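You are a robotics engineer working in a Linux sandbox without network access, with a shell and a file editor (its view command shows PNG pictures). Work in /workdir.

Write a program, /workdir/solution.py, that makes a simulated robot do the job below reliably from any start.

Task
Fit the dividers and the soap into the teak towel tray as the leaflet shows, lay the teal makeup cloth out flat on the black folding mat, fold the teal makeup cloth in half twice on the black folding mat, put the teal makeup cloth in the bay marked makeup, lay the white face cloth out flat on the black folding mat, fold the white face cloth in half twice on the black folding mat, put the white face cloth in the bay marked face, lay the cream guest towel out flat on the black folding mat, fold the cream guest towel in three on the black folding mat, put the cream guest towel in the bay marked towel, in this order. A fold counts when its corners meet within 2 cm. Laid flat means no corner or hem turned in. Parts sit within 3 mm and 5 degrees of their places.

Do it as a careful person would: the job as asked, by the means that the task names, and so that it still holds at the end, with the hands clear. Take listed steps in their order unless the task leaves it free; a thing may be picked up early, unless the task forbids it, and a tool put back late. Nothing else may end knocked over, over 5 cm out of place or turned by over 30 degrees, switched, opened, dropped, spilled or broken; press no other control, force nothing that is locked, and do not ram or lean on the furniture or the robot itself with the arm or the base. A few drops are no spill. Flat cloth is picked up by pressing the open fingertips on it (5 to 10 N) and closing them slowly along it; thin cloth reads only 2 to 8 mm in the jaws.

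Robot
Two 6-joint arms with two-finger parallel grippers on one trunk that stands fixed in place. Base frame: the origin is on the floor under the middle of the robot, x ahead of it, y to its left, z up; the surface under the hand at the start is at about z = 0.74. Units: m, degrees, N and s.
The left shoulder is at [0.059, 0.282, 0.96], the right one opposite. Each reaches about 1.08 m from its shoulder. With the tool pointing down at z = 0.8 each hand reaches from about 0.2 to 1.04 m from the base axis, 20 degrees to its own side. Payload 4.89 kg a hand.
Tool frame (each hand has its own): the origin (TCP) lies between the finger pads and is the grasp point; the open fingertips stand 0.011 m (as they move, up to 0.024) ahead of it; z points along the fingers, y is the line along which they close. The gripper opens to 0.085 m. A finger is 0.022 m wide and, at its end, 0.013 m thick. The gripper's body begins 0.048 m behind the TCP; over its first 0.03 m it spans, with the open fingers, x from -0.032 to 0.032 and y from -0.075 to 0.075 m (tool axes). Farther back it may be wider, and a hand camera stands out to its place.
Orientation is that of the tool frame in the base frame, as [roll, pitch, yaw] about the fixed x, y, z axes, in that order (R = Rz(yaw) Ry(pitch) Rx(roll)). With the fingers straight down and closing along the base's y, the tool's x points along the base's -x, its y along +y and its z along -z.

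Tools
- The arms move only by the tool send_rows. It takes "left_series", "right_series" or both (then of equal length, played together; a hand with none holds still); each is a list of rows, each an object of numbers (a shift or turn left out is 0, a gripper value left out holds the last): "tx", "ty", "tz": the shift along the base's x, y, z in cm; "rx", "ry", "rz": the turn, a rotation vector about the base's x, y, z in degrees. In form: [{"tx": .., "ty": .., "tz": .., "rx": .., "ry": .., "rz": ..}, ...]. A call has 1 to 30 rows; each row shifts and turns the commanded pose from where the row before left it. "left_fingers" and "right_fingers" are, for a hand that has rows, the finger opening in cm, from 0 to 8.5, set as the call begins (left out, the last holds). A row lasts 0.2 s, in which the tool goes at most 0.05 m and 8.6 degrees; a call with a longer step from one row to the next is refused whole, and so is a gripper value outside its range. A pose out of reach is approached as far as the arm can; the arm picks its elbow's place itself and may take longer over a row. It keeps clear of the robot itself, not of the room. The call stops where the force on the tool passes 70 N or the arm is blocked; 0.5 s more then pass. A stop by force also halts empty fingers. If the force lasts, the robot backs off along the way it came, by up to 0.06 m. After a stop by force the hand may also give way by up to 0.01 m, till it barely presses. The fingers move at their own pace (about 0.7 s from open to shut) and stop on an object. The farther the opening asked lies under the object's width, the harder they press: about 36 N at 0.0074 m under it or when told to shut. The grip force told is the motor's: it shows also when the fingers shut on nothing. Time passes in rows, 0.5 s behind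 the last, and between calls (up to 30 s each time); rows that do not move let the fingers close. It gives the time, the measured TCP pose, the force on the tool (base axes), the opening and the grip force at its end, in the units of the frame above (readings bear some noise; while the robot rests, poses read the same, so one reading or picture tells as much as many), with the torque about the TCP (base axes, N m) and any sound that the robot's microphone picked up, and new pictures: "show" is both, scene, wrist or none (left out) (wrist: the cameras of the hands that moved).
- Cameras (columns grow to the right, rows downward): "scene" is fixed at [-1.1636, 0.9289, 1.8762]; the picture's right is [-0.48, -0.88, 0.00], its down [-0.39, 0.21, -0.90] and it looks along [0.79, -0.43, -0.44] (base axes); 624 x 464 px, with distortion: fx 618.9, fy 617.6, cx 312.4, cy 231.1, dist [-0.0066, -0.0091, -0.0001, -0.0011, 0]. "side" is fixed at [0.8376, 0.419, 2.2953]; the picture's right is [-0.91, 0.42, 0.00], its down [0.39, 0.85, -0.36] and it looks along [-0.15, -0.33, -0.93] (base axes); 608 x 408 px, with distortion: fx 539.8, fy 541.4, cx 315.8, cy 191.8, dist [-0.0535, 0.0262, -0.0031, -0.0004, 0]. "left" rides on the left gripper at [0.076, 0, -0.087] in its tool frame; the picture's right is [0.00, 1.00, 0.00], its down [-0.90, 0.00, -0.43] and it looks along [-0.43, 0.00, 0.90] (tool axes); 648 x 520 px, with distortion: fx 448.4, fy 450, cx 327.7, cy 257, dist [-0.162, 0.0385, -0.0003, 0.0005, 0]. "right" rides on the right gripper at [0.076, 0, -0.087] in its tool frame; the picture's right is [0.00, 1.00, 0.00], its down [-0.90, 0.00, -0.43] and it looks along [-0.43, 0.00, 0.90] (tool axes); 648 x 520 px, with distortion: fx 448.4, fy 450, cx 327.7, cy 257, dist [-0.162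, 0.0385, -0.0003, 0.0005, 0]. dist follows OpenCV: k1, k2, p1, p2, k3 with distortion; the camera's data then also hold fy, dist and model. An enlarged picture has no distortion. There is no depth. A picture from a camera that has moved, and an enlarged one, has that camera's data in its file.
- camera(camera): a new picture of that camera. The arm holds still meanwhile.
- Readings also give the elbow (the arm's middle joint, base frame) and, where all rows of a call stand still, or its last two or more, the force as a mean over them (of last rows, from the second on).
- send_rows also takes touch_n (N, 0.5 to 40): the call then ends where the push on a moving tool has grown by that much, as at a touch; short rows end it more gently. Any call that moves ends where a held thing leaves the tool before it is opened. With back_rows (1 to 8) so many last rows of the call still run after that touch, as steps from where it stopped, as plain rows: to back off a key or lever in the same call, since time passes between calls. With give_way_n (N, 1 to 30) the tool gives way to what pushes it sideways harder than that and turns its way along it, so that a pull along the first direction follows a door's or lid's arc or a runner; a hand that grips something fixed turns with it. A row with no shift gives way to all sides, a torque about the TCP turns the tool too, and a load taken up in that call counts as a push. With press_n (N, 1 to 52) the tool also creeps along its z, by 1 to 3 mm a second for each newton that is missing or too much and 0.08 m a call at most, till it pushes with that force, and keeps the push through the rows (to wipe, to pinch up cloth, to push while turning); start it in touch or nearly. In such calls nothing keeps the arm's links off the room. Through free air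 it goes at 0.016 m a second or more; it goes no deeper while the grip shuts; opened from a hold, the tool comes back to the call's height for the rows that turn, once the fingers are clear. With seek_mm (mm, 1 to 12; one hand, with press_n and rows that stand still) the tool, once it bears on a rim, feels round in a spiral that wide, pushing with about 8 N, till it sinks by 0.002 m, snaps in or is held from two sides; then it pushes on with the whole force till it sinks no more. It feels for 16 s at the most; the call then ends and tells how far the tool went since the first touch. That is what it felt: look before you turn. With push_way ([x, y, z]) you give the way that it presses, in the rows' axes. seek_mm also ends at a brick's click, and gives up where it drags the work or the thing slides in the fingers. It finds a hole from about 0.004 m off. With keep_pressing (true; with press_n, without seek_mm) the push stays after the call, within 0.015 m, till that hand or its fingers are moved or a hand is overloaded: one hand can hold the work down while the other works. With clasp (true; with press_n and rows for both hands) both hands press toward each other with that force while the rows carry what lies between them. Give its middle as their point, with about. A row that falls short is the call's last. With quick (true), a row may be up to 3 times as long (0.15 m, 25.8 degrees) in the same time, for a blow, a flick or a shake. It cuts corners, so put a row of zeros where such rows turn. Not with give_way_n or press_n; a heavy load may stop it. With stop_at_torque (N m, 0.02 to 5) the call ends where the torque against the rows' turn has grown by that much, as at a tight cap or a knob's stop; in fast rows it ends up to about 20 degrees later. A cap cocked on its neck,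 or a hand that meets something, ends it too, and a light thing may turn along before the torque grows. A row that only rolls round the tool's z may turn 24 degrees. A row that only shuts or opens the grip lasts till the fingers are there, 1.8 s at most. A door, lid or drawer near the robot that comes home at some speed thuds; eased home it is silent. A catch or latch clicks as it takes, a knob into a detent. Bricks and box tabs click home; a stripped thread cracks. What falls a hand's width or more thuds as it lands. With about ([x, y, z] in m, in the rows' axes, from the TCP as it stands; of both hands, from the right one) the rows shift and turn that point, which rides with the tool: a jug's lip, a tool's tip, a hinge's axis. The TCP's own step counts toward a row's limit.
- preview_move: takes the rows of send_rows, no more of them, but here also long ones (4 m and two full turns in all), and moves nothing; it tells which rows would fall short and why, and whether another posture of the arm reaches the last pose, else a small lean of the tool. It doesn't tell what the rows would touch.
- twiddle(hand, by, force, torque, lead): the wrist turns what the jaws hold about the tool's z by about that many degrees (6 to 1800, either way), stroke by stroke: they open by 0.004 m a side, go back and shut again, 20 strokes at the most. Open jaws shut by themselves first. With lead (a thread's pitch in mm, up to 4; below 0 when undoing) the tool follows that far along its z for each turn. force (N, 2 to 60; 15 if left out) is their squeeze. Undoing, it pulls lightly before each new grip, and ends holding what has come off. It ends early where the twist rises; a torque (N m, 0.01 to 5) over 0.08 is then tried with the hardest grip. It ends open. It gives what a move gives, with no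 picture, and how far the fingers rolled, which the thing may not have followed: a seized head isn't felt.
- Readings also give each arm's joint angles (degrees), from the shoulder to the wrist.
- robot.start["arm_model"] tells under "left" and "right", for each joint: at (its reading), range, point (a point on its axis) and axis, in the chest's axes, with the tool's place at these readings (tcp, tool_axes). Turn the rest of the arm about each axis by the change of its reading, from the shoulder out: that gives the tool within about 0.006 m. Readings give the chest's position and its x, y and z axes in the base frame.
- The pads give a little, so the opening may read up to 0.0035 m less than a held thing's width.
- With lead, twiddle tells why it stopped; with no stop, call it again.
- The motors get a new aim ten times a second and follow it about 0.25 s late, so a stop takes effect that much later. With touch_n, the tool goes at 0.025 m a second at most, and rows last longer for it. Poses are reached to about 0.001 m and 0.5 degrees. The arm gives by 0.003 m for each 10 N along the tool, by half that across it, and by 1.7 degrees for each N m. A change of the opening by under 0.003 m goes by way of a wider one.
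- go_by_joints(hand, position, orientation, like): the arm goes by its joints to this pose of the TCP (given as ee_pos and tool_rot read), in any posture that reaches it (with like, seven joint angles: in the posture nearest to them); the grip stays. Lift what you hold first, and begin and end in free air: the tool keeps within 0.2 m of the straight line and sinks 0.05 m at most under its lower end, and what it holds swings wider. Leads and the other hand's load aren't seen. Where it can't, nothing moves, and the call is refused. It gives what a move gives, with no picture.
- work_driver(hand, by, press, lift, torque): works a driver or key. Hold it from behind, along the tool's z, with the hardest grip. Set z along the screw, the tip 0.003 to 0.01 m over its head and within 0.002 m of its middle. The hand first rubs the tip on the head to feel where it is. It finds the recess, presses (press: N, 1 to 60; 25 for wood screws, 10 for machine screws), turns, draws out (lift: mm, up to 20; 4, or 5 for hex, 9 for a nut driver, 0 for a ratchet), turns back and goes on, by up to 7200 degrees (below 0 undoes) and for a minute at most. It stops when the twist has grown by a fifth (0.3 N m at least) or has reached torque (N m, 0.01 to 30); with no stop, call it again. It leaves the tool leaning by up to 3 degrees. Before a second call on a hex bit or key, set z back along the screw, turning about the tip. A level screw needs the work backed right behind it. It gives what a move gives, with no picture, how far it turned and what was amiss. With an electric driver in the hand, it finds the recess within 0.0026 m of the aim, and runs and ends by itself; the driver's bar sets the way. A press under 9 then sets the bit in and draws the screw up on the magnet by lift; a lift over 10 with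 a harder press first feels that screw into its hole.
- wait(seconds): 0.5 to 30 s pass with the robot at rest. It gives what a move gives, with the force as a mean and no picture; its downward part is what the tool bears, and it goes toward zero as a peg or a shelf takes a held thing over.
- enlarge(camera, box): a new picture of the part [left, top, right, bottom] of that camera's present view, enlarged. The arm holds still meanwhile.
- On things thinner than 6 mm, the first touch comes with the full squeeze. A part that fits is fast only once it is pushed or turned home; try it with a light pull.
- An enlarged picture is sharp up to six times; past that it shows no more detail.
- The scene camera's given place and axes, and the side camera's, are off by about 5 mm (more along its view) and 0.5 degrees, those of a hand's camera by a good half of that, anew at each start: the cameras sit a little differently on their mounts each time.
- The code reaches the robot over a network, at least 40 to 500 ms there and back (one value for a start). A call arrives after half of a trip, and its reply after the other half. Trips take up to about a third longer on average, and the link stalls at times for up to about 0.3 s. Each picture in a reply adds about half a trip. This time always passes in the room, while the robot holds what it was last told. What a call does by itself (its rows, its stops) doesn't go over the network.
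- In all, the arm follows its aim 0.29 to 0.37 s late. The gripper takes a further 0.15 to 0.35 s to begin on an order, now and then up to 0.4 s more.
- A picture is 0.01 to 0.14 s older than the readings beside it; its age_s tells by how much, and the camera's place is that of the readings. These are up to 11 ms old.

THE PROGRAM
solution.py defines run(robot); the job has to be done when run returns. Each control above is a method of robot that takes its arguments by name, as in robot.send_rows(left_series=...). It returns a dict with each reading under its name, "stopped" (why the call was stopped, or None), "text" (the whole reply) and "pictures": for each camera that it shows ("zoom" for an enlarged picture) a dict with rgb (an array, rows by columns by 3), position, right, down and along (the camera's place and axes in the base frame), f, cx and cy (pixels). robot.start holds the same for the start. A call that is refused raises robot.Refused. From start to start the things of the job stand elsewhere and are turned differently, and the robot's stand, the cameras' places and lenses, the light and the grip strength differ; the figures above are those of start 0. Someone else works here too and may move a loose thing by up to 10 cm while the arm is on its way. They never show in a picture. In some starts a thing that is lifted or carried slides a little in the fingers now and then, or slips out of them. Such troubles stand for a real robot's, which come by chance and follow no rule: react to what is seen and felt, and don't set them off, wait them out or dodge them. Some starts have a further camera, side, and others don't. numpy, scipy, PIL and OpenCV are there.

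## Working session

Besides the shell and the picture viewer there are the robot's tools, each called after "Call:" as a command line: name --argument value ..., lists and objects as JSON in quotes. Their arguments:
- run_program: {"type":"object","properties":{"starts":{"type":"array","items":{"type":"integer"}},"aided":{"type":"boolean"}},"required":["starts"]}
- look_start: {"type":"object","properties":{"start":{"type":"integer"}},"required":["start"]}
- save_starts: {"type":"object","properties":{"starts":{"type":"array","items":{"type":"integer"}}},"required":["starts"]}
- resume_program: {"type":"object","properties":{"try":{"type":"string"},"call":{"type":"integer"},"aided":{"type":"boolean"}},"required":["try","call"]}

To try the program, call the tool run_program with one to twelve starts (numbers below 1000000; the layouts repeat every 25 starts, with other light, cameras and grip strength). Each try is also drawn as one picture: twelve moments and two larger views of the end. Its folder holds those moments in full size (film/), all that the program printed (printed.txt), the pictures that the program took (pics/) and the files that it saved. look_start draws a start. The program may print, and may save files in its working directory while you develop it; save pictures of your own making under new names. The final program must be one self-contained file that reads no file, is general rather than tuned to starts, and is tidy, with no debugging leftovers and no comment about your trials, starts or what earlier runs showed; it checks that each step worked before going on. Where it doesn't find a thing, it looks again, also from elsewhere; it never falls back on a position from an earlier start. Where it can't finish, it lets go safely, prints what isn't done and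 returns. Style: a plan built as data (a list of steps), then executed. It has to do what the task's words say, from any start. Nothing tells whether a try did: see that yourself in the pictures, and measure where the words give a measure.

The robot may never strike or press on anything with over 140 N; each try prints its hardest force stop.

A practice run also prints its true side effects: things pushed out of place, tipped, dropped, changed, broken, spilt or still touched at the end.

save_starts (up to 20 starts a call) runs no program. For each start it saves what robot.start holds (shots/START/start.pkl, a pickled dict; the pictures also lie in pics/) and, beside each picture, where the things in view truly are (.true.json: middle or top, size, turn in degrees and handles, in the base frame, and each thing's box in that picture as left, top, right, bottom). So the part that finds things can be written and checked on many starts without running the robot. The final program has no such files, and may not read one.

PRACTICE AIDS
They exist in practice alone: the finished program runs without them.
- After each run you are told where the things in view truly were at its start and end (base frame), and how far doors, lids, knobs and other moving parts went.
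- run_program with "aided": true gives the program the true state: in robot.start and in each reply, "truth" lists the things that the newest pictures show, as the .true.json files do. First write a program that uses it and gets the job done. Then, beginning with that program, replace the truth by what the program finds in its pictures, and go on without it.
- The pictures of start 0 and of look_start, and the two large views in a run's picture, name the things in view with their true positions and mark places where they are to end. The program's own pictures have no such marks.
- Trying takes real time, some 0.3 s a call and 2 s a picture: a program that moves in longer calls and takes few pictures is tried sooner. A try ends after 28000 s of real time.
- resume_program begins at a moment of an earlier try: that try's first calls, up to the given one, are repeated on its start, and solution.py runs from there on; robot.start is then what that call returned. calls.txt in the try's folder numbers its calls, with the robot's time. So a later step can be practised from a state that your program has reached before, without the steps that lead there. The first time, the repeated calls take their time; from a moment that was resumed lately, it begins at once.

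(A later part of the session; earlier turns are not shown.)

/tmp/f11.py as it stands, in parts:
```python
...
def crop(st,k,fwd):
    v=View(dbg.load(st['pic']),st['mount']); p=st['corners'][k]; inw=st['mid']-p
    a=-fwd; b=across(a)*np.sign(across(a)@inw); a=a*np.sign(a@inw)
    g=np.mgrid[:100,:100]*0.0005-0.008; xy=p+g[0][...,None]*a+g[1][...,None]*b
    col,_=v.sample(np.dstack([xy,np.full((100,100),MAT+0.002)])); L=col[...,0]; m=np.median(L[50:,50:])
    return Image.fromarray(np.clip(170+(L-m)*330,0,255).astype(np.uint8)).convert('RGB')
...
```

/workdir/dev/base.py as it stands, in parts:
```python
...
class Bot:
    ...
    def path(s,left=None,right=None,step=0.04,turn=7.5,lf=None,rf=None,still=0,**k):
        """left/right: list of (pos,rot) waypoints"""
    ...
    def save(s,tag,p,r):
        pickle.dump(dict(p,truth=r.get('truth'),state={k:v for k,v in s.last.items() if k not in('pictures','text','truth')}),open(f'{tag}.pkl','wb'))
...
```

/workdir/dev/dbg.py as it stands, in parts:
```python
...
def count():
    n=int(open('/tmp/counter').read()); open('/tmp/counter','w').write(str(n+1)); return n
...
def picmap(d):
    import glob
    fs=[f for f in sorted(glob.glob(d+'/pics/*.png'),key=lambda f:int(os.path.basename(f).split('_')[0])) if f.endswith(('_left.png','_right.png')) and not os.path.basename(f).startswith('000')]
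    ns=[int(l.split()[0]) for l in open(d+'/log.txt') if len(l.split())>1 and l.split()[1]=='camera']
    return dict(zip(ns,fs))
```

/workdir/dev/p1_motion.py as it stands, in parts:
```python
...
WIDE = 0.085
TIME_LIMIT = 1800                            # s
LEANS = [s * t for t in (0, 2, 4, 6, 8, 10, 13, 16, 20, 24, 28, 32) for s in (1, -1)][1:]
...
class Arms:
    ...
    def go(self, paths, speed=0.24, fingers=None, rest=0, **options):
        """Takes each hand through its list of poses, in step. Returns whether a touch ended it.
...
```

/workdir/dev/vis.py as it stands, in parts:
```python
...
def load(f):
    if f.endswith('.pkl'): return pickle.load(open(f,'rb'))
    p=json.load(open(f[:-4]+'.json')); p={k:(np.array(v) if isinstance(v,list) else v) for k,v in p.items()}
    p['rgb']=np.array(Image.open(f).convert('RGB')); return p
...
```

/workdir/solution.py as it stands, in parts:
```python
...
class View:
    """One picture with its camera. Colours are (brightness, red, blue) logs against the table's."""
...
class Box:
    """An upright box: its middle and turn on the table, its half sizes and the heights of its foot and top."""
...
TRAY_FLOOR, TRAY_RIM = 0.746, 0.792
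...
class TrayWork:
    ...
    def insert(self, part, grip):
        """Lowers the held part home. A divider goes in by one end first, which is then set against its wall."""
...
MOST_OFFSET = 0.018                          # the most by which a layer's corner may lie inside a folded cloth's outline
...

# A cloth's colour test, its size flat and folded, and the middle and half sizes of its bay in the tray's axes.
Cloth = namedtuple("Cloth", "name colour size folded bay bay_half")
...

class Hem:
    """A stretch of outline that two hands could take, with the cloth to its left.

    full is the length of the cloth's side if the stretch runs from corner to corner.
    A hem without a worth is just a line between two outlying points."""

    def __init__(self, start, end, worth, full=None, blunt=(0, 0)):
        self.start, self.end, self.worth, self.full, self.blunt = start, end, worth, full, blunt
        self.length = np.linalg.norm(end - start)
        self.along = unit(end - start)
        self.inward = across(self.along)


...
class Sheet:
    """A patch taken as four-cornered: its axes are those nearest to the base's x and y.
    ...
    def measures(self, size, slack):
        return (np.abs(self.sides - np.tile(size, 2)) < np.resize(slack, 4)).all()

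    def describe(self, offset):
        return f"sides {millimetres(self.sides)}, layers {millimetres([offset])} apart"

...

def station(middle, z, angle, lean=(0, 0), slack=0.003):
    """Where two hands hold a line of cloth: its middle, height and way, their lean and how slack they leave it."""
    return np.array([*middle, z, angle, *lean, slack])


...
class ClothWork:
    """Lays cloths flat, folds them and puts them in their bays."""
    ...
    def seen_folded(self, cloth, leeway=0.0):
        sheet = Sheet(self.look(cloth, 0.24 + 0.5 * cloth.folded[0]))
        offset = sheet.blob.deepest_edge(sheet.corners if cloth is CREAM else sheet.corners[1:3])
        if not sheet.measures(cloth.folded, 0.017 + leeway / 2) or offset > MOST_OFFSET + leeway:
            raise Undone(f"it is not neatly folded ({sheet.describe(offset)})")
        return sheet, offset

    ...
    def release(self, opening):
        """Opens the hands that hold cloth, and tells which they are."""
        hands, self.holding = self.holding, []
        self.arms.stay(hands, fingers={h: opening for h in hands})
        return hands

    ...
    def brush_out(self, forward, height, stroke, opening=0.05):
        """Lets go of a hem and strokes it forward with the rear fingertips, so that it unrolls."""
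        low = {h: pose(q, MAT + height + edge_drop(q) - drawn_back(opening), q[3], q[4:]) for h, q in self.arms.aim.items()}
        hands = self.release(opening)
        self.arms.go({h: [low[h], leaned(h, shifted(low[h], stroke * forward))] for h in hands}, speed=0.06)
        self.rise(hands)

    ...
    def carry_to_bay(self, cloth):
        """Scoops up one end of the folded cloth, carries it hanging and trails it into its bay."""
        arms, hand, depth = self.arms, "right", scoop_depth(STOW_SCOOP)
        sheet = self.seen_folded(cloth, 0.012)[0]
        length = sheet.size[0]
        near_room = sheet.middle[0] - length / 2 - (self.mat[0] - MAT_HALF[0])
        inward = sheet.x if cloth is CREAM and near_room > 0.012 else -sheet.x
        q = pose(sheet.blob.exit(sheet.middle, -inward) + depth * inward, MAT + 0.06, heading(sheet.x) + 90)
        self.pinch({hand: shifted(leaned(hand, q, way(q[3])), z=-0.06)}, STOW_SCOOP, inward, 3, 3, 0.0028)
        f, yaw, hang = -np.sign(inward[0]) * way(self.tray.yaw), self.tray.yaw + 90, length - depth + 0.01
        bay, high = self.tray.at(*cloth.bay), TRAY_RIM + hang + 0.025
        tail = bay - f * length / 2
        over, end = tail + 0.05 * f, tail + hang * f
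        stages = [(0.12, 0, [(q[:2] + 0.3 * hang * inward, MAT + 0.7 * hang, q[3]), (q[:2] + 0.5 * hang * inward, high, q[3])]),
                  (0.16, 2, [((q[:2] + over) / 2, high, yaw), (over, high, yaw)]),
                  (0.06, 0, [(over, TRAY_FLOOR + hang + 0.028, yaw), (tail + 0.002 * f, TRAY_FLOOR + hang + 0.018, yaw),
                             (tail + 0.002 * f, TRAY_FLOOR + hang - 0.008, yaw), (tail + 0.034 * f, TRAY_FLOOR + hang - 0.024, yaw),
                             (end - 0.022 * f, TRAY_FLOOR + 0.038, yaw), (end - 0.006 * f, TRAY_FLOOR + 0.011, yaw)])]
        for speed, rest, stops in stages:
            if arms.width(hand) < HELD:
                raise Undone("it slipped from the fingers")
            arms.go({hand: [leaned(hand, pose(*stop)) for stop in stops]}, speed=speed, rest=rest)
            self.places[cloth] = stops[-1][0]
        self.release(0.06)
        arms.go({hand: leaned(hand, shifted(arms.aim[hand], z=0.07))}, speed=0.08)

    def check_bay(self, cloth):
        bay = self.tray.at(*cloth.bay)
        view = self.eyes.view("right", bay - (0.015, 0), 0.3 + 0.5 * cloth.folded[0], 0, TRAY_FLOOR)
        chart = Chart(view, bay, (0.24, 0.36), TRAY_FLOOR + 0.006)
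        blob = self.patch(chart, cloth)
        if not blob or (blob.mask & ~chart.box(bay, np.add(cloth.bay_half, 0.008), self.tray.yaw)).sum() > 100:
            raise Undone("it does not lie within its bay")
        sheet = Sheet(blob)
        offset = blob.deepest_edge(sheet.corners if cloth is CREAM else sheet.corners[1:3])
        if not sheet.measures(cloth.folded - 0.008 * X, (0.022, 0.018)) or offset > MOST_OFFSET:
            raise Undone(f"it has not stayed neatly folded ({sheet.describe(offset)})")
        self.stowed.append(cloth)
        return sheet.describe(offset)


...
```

```bash
cd /workdir; python - <<'E'
p='/workdir/dev/p5_cloth.py'; s=open(p).read()
def rep(a,b):
    global s
    assert s.count(a)==1,(a,s.count(a)); s=s.replace(a,b)
def between(a,b,new):
    global s
    i=s.index(a); j=s.index(b,i); s=s[:i]+new+s[j:]
between("# A cloth's colour test, its size","\n\n\nclass Hem:",'''# A cloth's colour test, its size flat and folded, the largest outline that a neat fold can have,
# and the middle and half sizes of its bay in the tray's axes.
Cloth = namedtuple("Cloth", "name colour size folded largest bay bay_half")
TEAL = Cloth("teal makeup cloth", is_teal, (0.25, 0.25), (0.125, 0.125), (0.138, 0.136), (0.091, 0.076), (0.088, 0.079))
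WHITE = Cloth("white face cloth", is_white, (0.25, 0.25), (0.125, 0.125), (0.138, 0.136), (-0.091, 0.076), (0.088, 0.079))
CREAM = Cloth("cream guest towel", is_cream, (0.25, 0.325), (0.247, 0.108), (0.264, 0.12), (0.031, -0.082), (0.148, 0.073))''')
rep("""    def describe(self, offset):""","""    def between(self, least, most):
        return ((np.tile(least, 2) < self.sides) & (self.sides < np.tile(most, 2))).all()

    def describe(self, offset):""")
rep("""        if not sheet.measures(cloth.folded, 0.017 + leeway / 2) or offset > MOST_OFFSET + leeway:""",
"""        least, most = np.subtract(cloth.folded, 0.017 + leeway / 2), np.add(cloth.largest, leeway / 2)
        if not sheet.between(least, most) or offset > MOST_OFFSET + leeway:""")
rep("""        if not sheet.measures(cloth.folded - 0.008 * X, (0.022, 0.018)) or offset > MOST_OFFSET:""",
"""        if not sheet.between(np.subtract(cloth.folded, (0.03, 0.018)), cloth.largest - 0.004 * X) or offset > MOST_OFFSET:""")
rep("""def station(middle""",'''def landing(cloth, hang):
    """How a hanging folded cloth is laid down: the speed, the hand's way, and the opening at which it is let go.

    The way is given as distances from the cloth's tail, with heights. A short, stiff pile needs a rounder one."""
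    if cloth is CREAM:
        return 0.08, [(0.012, hang + 0.022), (0.012, hang + 0.002), (hang - 0.035, 0.037), (hang, 0.011)], 0.034
    return 0.06, [(0.002, hang + 0.018), (0.002, hang - 0.008), (0.034, hang - 0.024),
                  (hang - 0.022, 0.038), (hang - 0.006, 0.011)], 0.06


def station(middle''')
rep("""        over, end = tail + 0.05 * f, tail + hang * f
""","""        over = tail + 0.05 * f
        pace, descent, opening = landing(cloth, hang)
""")
between("                  (0.06, 0, [(over, TRAY_FLOOR + hang + 0.028","        for speed, rest, stops in stages:",
"""                  (pace, 0, [(over, TRAY_FLOOR + hang + 0.028, yaw), *((tail + d * f, TRAY_FLOOR + z, yaw) for d, z in descent)])]
""")
rep("        self.release(0.06)\n","        self.release(opening)\n")
open(p,'w').write(s)
E
sed -i 's/^TIME_LIMIT = 1800 /TIME_LIMIT = 6000 /' dev/p1_motion.py
python dev/build.py /workdir/solution.py; cp solution.py dev/clean_C.txt; diff dev/clean_B.txt solution.py | cut -c1-150; grep -n "^class Tray" -A22 solution.py | head -40; grep -n "def spot" -A14 solution.py
```

```text
unused in spot {'tray'}
unused import numpy
undefined set()
1826 lines; longest 132
25c25
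< TIME_LIMIT = 1800                            # s
---
> TIME_LIMIT = 6000                            # s
1102a1103
> CREEP = 0.0035                               # how far a crease rolls on when it is let go
1108,1112c1109,1114
< # A cloth's colour test, its size flat and folded, and the middle and half sizes of its bay in the tray's axes.
< Cloth = namedtuple("Cloth", "name colour size folded bay bay_half")
< TEAL = Cloth("teal makeup cloth", is_teal, (0.25, 0.25), (0.125, 0.125), (0.091, 0.076), (0.088, 0.079))
< WHITE = Cloth("white face cloth", is_white, (0.25, 0.25), (0.125, 0.125), (-0.091, 0.076), (0.088, 0.079))
< CREAM = Cloth("cream guest towel", is_cream, (0.25, 0.325), (0.247, 0.108), (0.031, -0.082), (0.148, 0.073))
---
> # A cloth's colour test, its size flat and folded, the largest outline that a neat fold can have,
> # and the middle and half sizes of its bay in the tray's axes.
> Cloth = namedtuple("Cloth", "name colour size folded largest bay bay_half")
> TEAL = Cloth("teal makeup cloth", is_teal, (0.25, 0.25), (0.125, 0.125), (0.138, 0.136), (0.091, 0.076), (0.088, 0.079))
> WHITE = Cloth("white face cloth", is_white, (0.25, 0.25), (0.125, 0.125), (0.138, 0.136), (-0.091, 0.076), (0.088, 0.079))
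> CREAM = Cloth("cream guest towel", is_cream, (0.25, 0.325), (0.247, 0.108), (0.264, 0.12), (0.031, -0.082), (0.148, 0.073))
1182a1185,1187
>     def between(self, least, most):
>         return ((np.tile(least, 2) < self.sides) & (self.sides < np.tile(most, 2))).all()
> 
1208a1214,1223
> def landing(cloth, hang):
>     """How a hanging folded cloth is laid down: the speed, the hand's way, and the opening at which it is let go.
> 
>     The way is given as distances from the cloth's tail, with heights. A short, stiff pile needs a rounder one."""
>     if cloth is CREAM:
>         return 0.08, [(0.012, hang + 0.022), (0.012, hang + 0.002), (hang - 0.035, 0.037), (hang, 0.011)], 0.034
>     return 0.06, [(0.002, hang + 0.018), (0.002, hang - 0.008), (0.034, hang - 0.024),
>                   (hang - 0.022, 0.038), (hang - 0.006, 0.011)], 0.06
> 
> 
1342c1357,1358
<         if not sheet.measures(cloth.folded, 0.017 + leeway / 2) or offset > MOST_OFFSET + leeway:
---
>         least, most = np.subtract(cloth.folded, 0.017 + leeway / 2), np.add(cloth.largest, leeway / 2)
>         if not sheet.between(least, most) or offset > MOST_OFFSET + leeway:
1698,1699c1714
<         line = sheet.middle - f * third / 2
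<         crease = line + f * third
---
>         line, crease = sheet.middle - f * (third / 2 - CREEP), sheet.middle + f * (third / 2 - CREEP)
1733c1748,1749
<         over, end = tail + 0.05 * f, tail + hang * f
---
>         over = tail + 0.05 * f
>         pace, descent, opening = landing(cloth, hang)
1736,1738c1752
<                   (0.06, 0, [(over, TRAY_FLOOR + hang + 0.028, yaw), (tail + 0.002 * f, TRAY_FLOOR + hang + 0.018, yaw),
<                              (tail + 0.002 * f, TRAY_FLOOR + hang - 0.008, yaw), (tail + 0.034 * f, TRAY_FLOOR + hang - 0.024, yaw),
<                              (end - 0.022 * f, TRAY_FLOOR + 0.038, yaw), (end - 0.006 * f, TRAY_FLOOR + 0.011, yaw)])]
---
>                   (pace, 0, [(over, TRAY_FLOOR + hang + 0.028, yaw), *((tail + d * f, TRAY_FLOOR + z, yaw) for d, z in descent)])]
1744c1758
<         self.release(0.06)
---
>         self.release(opening)
1756c1770
<         if not sheet.measures(cloth.folded - 0.008 * X, (0.022, 0.018)) or offset > MOST_OFFSET:
---
>         if not sheet.between(np.subtract(cloth.folded, (0.03, 0.018)), cloth.largest - 0.004 * X) or offset > MOST_OFFSET:
845:class TrayWork:
846-    """Fits the dividers and the soap into the tray."""
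847-
848-    def __init__(self, arms, eyes):
849-        self.arms, self.eyes = arms, eyes
850-        self.tray = None
851-        self.places, self.may_be_in, self.blocked = {}, set(), Counter()
852-
853-    def find_tray(self):
854-        target = self.eyes.mat + (0.04, -0.38) if self.tray is None else self.tray.middle
855-        for distance in (0.54, 0.6, 0.54, 0.6):
856-            view = self.eyes.view("right", target - (0.015, 0), distance, 0, TRAY_RIM)
857-            chart = Chart(view, target, (0.34, 0.36), TRAY_RIM, 0.003)
858-            wood = is_wood(chart)
859-            rim = [(wood, TRAY_HALF, TRAY_HALF - 0.009), (~wood, TRAY_HALF + 0.012, TRAY_HALF + 0.002)]
860-            score, middle, yaw = best_place(chart, rim, range(-21, 22, 2))
861-            tray = Box(middle, yaw, TRAY_HALF, TABLE, TRAY_RIM).fit([view], WOOD_ON_BLUE)
862-            if score > 0.68 and tray.support > 0.55 and np.linalg.norm(tray.middle - target) < 0.03:
863-                self.tray = tray
864-                return
865-            target = middle
866-        raise Trouble("the tray is not in sight")
867-
770:    def spot(self, view, around, tray):
771-        chart = Chart(view, around, (0.2, 0.32), TABLE + 0.026, 0.002)
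772-        outside = ~chart.box(tray.middle, TRAY_HALF + 0.01, tray.yaw)
773-        score, middle, yaw = best_place(chart, ringed(is_wood(chart), (self.length / 2, 0.003), 0.012),
774-                                        np.arange(0, 180, 0.7 / self.length), outside)
775-        return score, Box(middle, yaw, (self.length / 2, self.width / 2), TABLE + 0.003, TABLE + 0.003 + self.height)
776-
777-    def close_look(self, box):
778-        return box.middle, 0.2 + 0.4 * self.length, wrap(box.yaw + 90, 180)
779-
780-    def measure(self, box, view):
781-        stands = [Box(box.middle, box.yaw, box.half, z, z + self.height) for z in (TABLE, TABLE + 0.0045)]
782-        box = min((b.fit([view], WOOD_ON_BLUE, (0.014, 0.006, 0.004, 0.004)) for b in stands),
783-                  key=lambda b: np.minimum(np.abs(b.gaps), 2).mean())
784-        if self.ribbed:
--
798:    def spot(self, view, around, tray, half=(0.24, 0.32), z=TABLE):
799-        chart = Chart(view, around, half, z + self.height, 0.0015)
800-        green = ndimage.binary_closing((chart.red < 0) & (chart.blue < -0.14), iterations=2)
801-        white = (np.abs(chart.red - 0.17) < 0.19) & (chart.blue < -0.08) & (chart.light - 1.5 * chart.blue > 0.25)
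802-        score, middle, yaw = best_place(chart, [(green, (0.036, 0.008), 0), (white, (0.034, 0.02), (1, 0.012))], range(0, 180, 5))
803-        return score, Box(middle, yaw, (0.036, 0.0098), z + self.height, z + self.height)
804-
805-    def close_look(self, box):
806-        return box.middle, 0.26, 0
807-
808-    def measure(self, box, view):
809-        score, box = self.spot(view, box.middle, None, (0.09, 0.09), box.top - self.height)
810-        box.fit([view], GREEN_ON_WHITE, (0.003, 0.002))
811-        box.support *= score > 0.75
812-        return box
```

```bash
cd /tmp/x_start7 && timeout 100 python /tmp/fk5.py 2>&1 | tail -22 | cut -c1-110; cd /workdir; grep -n -i "start [0-9]\|trial\|earlier run\|batch\|debug\|dbg\|truth\|open(\|pickle\|TODO\|aided" solution.py; head -30 solution.py
```

```text
0 s, done: find the mat and calibrate the hand cameras
0 s, done: fit the long divider
0 s, done: fit the short divider
0 s, done: fit the soap
129 s, done: lay the teal makeup cloth out flat (5 moves, sides 245, 245, 245, 245 mm, corners rounded by 1, 1
158 s, done: fold the teal makeup cloth in half (sides 245, 123, 245, 123 mm)
221 s, done: fold the teal makeup cloth in half again (sides 123, 123, 123, 123 mm, layers 0 mm apart)
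250 s, done: put the teal makeup cloth in its bay
377 s, done: lay the white face cloth out flat (5 moves, sides 245, 245, 245, 245 mm, corners rounded by 1, 1,
406 s, done: fold the white face cloth in half (sides 245, 123, 245, 123 mm)
469 s, done: fold the white face cloth in half again (sides 123, 123, 123, 123 mm, layers 0 mm apart)
498 s, failed: put the white face cloth in its bay: test
652 s, done: lay the white face cloth out flat (6 moves, sides 245, 245, 245, 245 mm, corners rounded by 1, 1,
681 s, done: fold the white face cloth in half (sides 245, 123, 245, 123 mm)
744 s, done: fold the white face cloth in half again (sides 123, 123, 123, 123 mm, layers 0 mm apart)
773 s, done: put the white face cloth in its bay
914 s, done: lay the cream guest towel out flat (5 moves, sides 245, 320, 245, 320 mm, corners rounded by 1, 1
940 s, done: fold the cream guest towel in three (sides 245, 109, 245, 109 mm, layers 0 mm apart)
973 s, done: put the cream guest towel in its bay
975 s, done: take the hands clear
7 [ 0.545 -0.02 ] noroute 0 t 975.2 cpu 5
"""Fits the dividers and the soap into the towel tray, then lays flat, folds and puts away three cloths.

Everything is found with the hand cameras. The plan is a list of steps; each step checks its own result,
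and one that fails is tried again, for a cloth from laying it flat."""

import contextlib
import itertools
from collections import Counter, namedtuple

import cv2
import numpy as np
from scipy import ndimage, optimize, spatial
from scipy.spatial.transform import Rotation

HANDS = ("left", "right")
SIDE = {"left": 1, "right": -1}
OTHER = {"left": "right", "right": "left"}

# The robot (m).
TIP = 0.024                                  # shut fingertips ahead of the TCP
WRIST = 0.242                                # wrist centre behind the TCP
ARM_LENGTH = 0.805                           # usable distance from shoulder to first wrist joint
LENS = np.array([0.076, 0.0, -0.087])        # hand camera in the tool frame
WIDE = 0.085
TIME_LIMIT = 6000                            # s
LEANS = [s * t for t in (0, 2, 4, 6, 8, 10, 13, 16, 20, 24, 28, 32) for s in (1, -1)][1:]
FINGERS_DOWN = Rotation.from_euler("xyz", [180, 0, 180], degrees=True)


class Trouble(Exception):
```

```bash
cd /workdir; python - <<'E'
import sys,re,glob,types; sys.path.insert(0,'/workdir/dev'); sys.path.insert(0,'/workdir'); sys.dont_write_bytecode=True
import solution as S,dbg,numpy as np
from PIL import Image
TR={62:(.688,-.4),63:(.688,-.4),67:(.588,-.35),69:(.69,-.313),70:(.688,-.4),71:(.688,-.4),72:(.69,-.307)}
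for k,t in TR.items():
    d=f'runs/030_start{k}'; pm=dbg.picmap(d); n=0; seen=set()
    for l in open(d+'/log.txt'):
        if l[0].isdigit(): n=int(l.split()[0])
        kind='mat' if l.startswith('# FOLDED') else 'bay' if l.startswith(('# BAYOK','# BAYFAIL')) else None
        if not kind or kind in seen: continue
        seen.add(kind); v=S.View(dbg.load(pm[n]))
        eyes=types.SimpleNamespace(mat=np.array(t)+(-0.043,0.38),view=lambda *a,**k:v)
        tray=S.Box(np.array(t),2 if k==69 else 0,S.TRAY_HALF,S.TABLE,S.TRAY_RIM)
        w=S.ClothWork(None,eyes,types.SimpleNamespace(tray=tray)); w.places[S.CREAM]=eyes.mat
        try: r='ok '+(S.Sheet.describe(*w.seen_folded(S.CREAM)) if kind=='mat' else w.check_bay(S.CREAM))
        except S.Trouble as x: r='REJECT '+str(x)
        print(k,kind,r)
W=Image.new('RGB',(1800,1126))
for i,n in enumerate([64,69,70,71]):
    W.paste(Image.open(f'runs/029_start{n}/film.png').convert('RGB').crop((0,600,640,1000)).resize((900,563),Image.LANCZOS),(900*(i%2),563*(i//2)))
W.save('v/a.png')
E
grep -c "left the tool" runs/029*/printed.txt; grep -h "side effects\|force" runs/029*/printed.txt | head -3; cmp solution.py dev/clean_C.txt && echo final
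```

```text
62 mat ok sides 249, 110, 247, 106 mm, layers 17 mm apart
62 bay REJECT it does not lie within its bay
63 mat ok sides 246, 105, 239, 109 mm, layers 8 mm apart
63 bay REJECT it has not stayed neatly folded (sides 245, 105, 220, 125 mm, layers 27 mm apart)
67 mat ok sides 254, 111, 250, 106 mm, layers 0 mm apart
67 bay REJECT it does not lie within its bay
69 mat REJECT it is not neatly folded (sides 255, 105, 253, 118 mm, layers 19 mm apart)
69 bay REJECT it has not stayed neatly folded (sides 244, 103, 236, 129 mm, layers 22 mm apart)
70 mat ok sides 244, 104, 243, 114 mm, layers 0 mm apart
70 bay ok sides 228, 110, 227, 120 mm, layers 0 mm apart
71 mat ok sides 253, 109, 247, 108 mm, layers 15 mm apart
71 bay ok sides 236, 107, 230, 110 mm, layers 0 mm apart
72 mat ok sides 246, 111, 250, 107 mm, layers 0 mm apart
72 bay ok sides 238, 110, 220, 109 mm, layers 0 mm apart
runs/029_start62/printed.txt:0
runs/029_start63/printed.txt:1
runs/029_start64/printed.txt:0
runs/029_start65/printed.txt:0
runs/029_start66/printed.txt:1
runs/029_start67/printed.txt:0
runs/029_start68/printed.txt:0
runs/029_start69/printed.txt:0
runs/029_start70/printed.txt:0
runs/029_start71/printed.txt:0
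final
```

View /workdir/v/a.png

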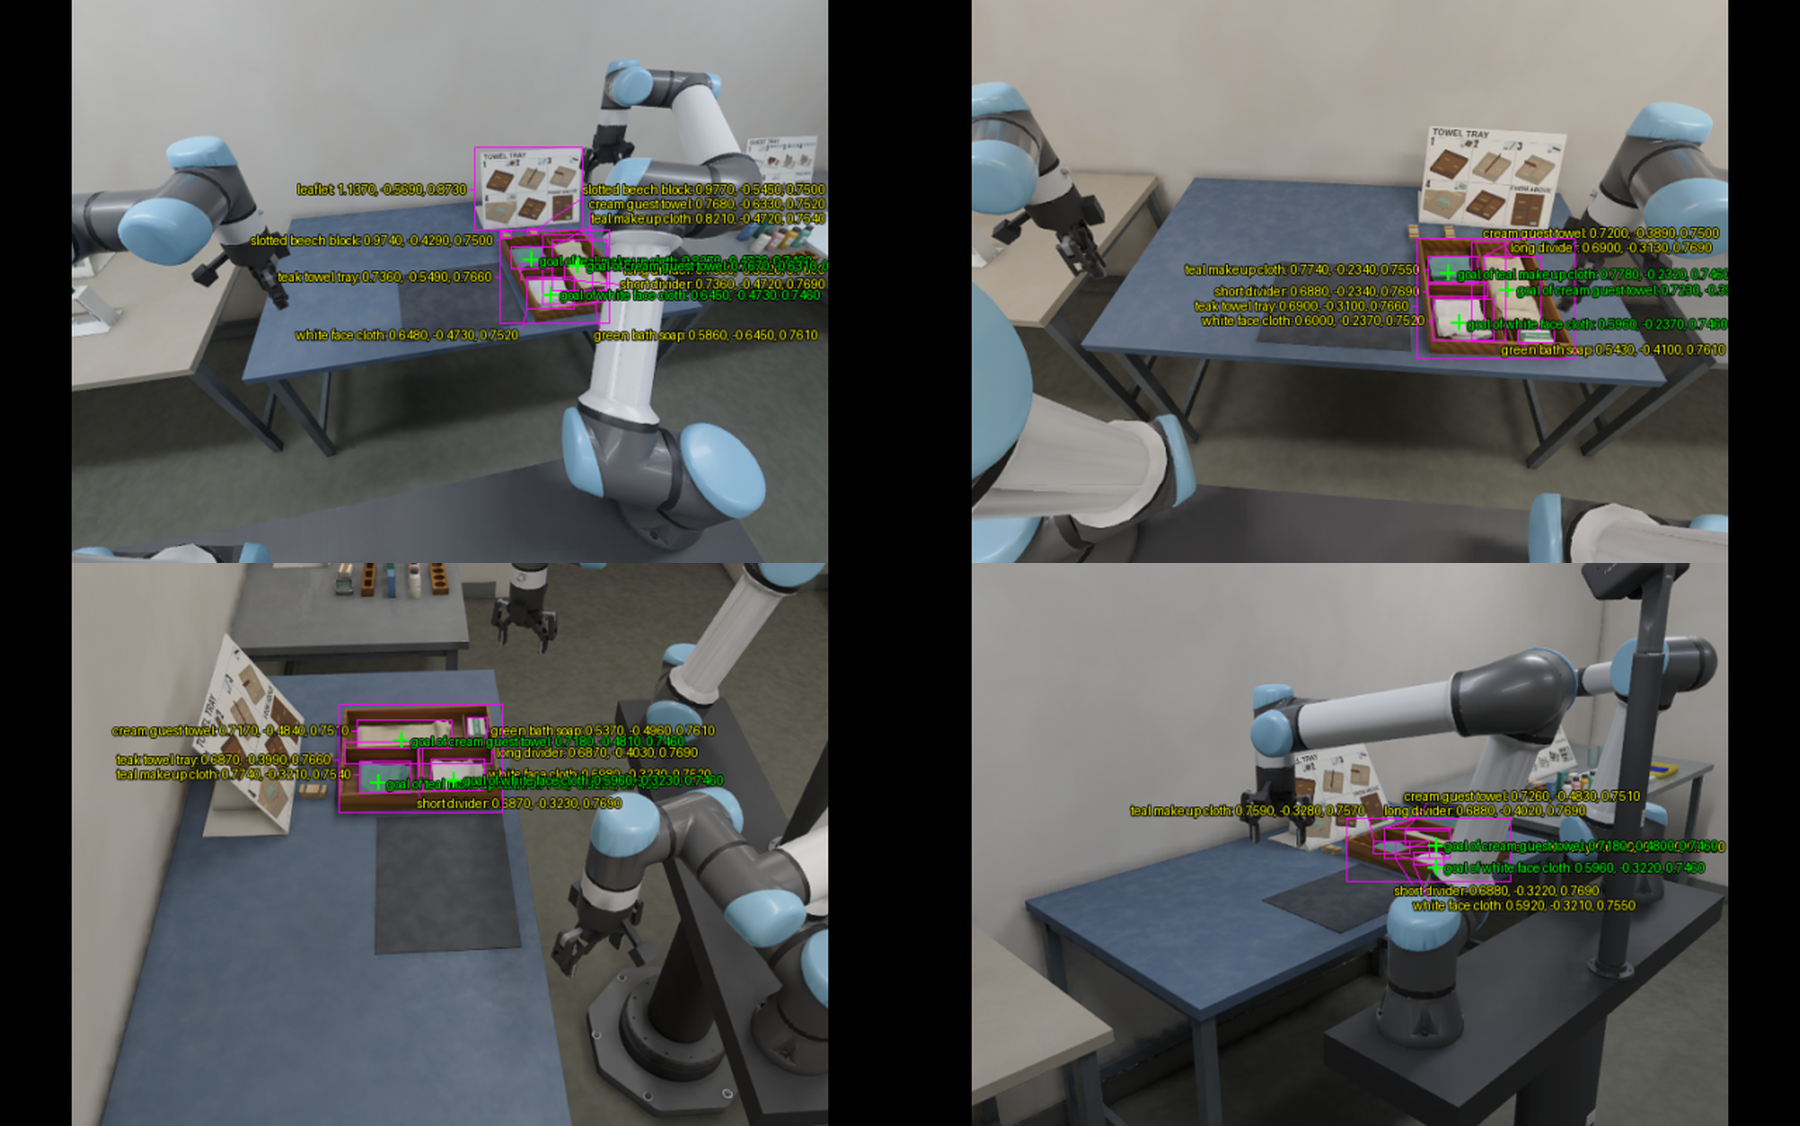

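```bash
cd /workdir; python - <<'E'
import sys,re,types; sys.path.insert(0,'/workdir/dev'); sys.path.insert(0,'/workdir'); sys.dont_write_bytecode=True
import solution as S,dbg,numpy as np
d='runs/030_start67'; pm=dbg.picmap(d); n=0
for l in open(d+'/log.txt'):
    if l[0].isdigit(): n=int(l.split()[0])
    if l.startswith('# BAYOK'):
        v=S.View(dbg.load(pm[n])); t=np.array([.587,-.366])
        w=S.ClothWork(None,types.SimpleNamespace(mat=np.array([.545,.03]),view=lambda *a,**k:v),types.SimpleNamespace(tray=S.Box(t,-2,S.TRAY_HALF,S.TABLE,S.TRAY_RIM)))
        print('67 with the shifted tray:',w.check_bay(S.CREAM)); break
for k in (67,69,72):
    print('--',k); tag=''
    for l in open(f'runs/030_start{k}/log.txt'):
        if l.startswith(('# P ','# spread','# drag','# mend','# FOLDED')): tag=l[2:42].strip()
        for h,p,r,F in re.findall(r'([LR]) \[([^\]]*)\] \[([^\]]*)\] F\[([^\]]*)\]',l):
            F=np.array(F.split(','),float)
            if F[1]>3.2 and 'press' not in l: print(l.split()[0],h,p,r,F,'after:',tag)
E
grep -A9 "done: lay the cream" runs/030_start69/log.txt | grep -v "^#" | tail -1 | cut -c1-60; awk '/done: lay the cream/{f=1} f&&/^[0-9]/{print substr($0,1,200)} /# FOLDED/{if(f)exit}' runs/030_start69/log.txt | tail -9
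```

```text
67 with the shifted tray: sides 244, 111, 234, 108 mm, layers 0 mm apart
-- 67
-- 69
65 R 0.8487,0.0489,1.1422 -158,9,-80 [-1.5  4.  -2.1] after: spread [0.713 0.036] [0.621 0.147] 0.144
66 R 0.5488,0.0066,0.7939 -180,2,-82 [ 0.2  4.8 -0.4] after: spread [0.713 0.036] [0.621 0.147] 0.144
-- 72
138 t=356.9 (10) 1 {'right_fingers': 0} R [0.5503,0.1177,0.7
139 t=360.1 (18) 10  L [0.7521,0.0237,0.8639] [180,2,1] F[-1.2,-0.3,0.2] w0.0025 g34.2 R [0.5533,0.0211,0.8655] [-180,2,-179] F[0.6,-0.7,-0.7] w0.0023 g24.1 
140 t=362.9 (19) 8  L [0.7528,-0.0757,0.7846] [-157,-2,2] F[-0.5,-1.0,0.3] w0.0025 g33.7 R [0.5566,-0.084,0.784] [155,1,-178] F[0.3,0.1,-0.5] w0.0023 g24.1 
141 t=364.8 (9) 1 {'left_fingers': 2.0, 'right_fingers': 2.0} L [0.753,-0.0757,0.7838] [-156,-2,2] F[-0.9,0.1,-0.4] w0.0202 g0.1 R [0.5565,-0.0836,0.784] [155,1,-178] F[-0.1,2.5,1.4] w0.02 g0.2 
142 t=366.8 (8) 4  L [0.7517,-0.1004,0.8332] [-160,-6,1] F[0.3,0.5,0.3] w0.0202 g0.0 R [0.5564,-0.1102,0.8328] [155,0,-178] F[-0.9,0.1,-0.6] w0.0206 g0.2 
143 t=369.7 (3) 4  L [0.7527,0.0253,0.8668] [-180,2,1] F[1.1,0.4,0.3] w0.0202 g0.0 R [0.5536,0.0202,0.868] [-180,2,-179] F[-0.5,0.9,-0.2] w0.0206 g0.0 
144 t=374.5 (4) 18 {'right_fingers': 8.5} L [0.4455,0.499,1.0442] [180,0,120] F[0.9,0.2,-0.7] w0.0202 g0.0 R [0.707,-0.0357,1.0] [180,-14,-180] F[0.3,0.2,-0.3] w0.0847 g0.0 
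145 camera {'camera': 'right'}
146 t=378.7 (3) 6 {'right_fingers': 8.5} L [0.4462,0.499,1.0441] [-180,0,120] F[-0.9,0.2,0.9] w0.0202 g0.0 R [0.6501,-0.0778,1.2373] [176,-8,-180] F[-0.2,-0.1,0.5] w0.0847 g0.1 
147 camera {'camera': 'right'}
```

```bash
cd /workdir; rm -rf __pycache__; cmp solution.py dev/clean_C.txt && python -B -c "import solution; print(solution.TIME_LIMIT, callable(solution.run))"
```

```text
6000 True
```

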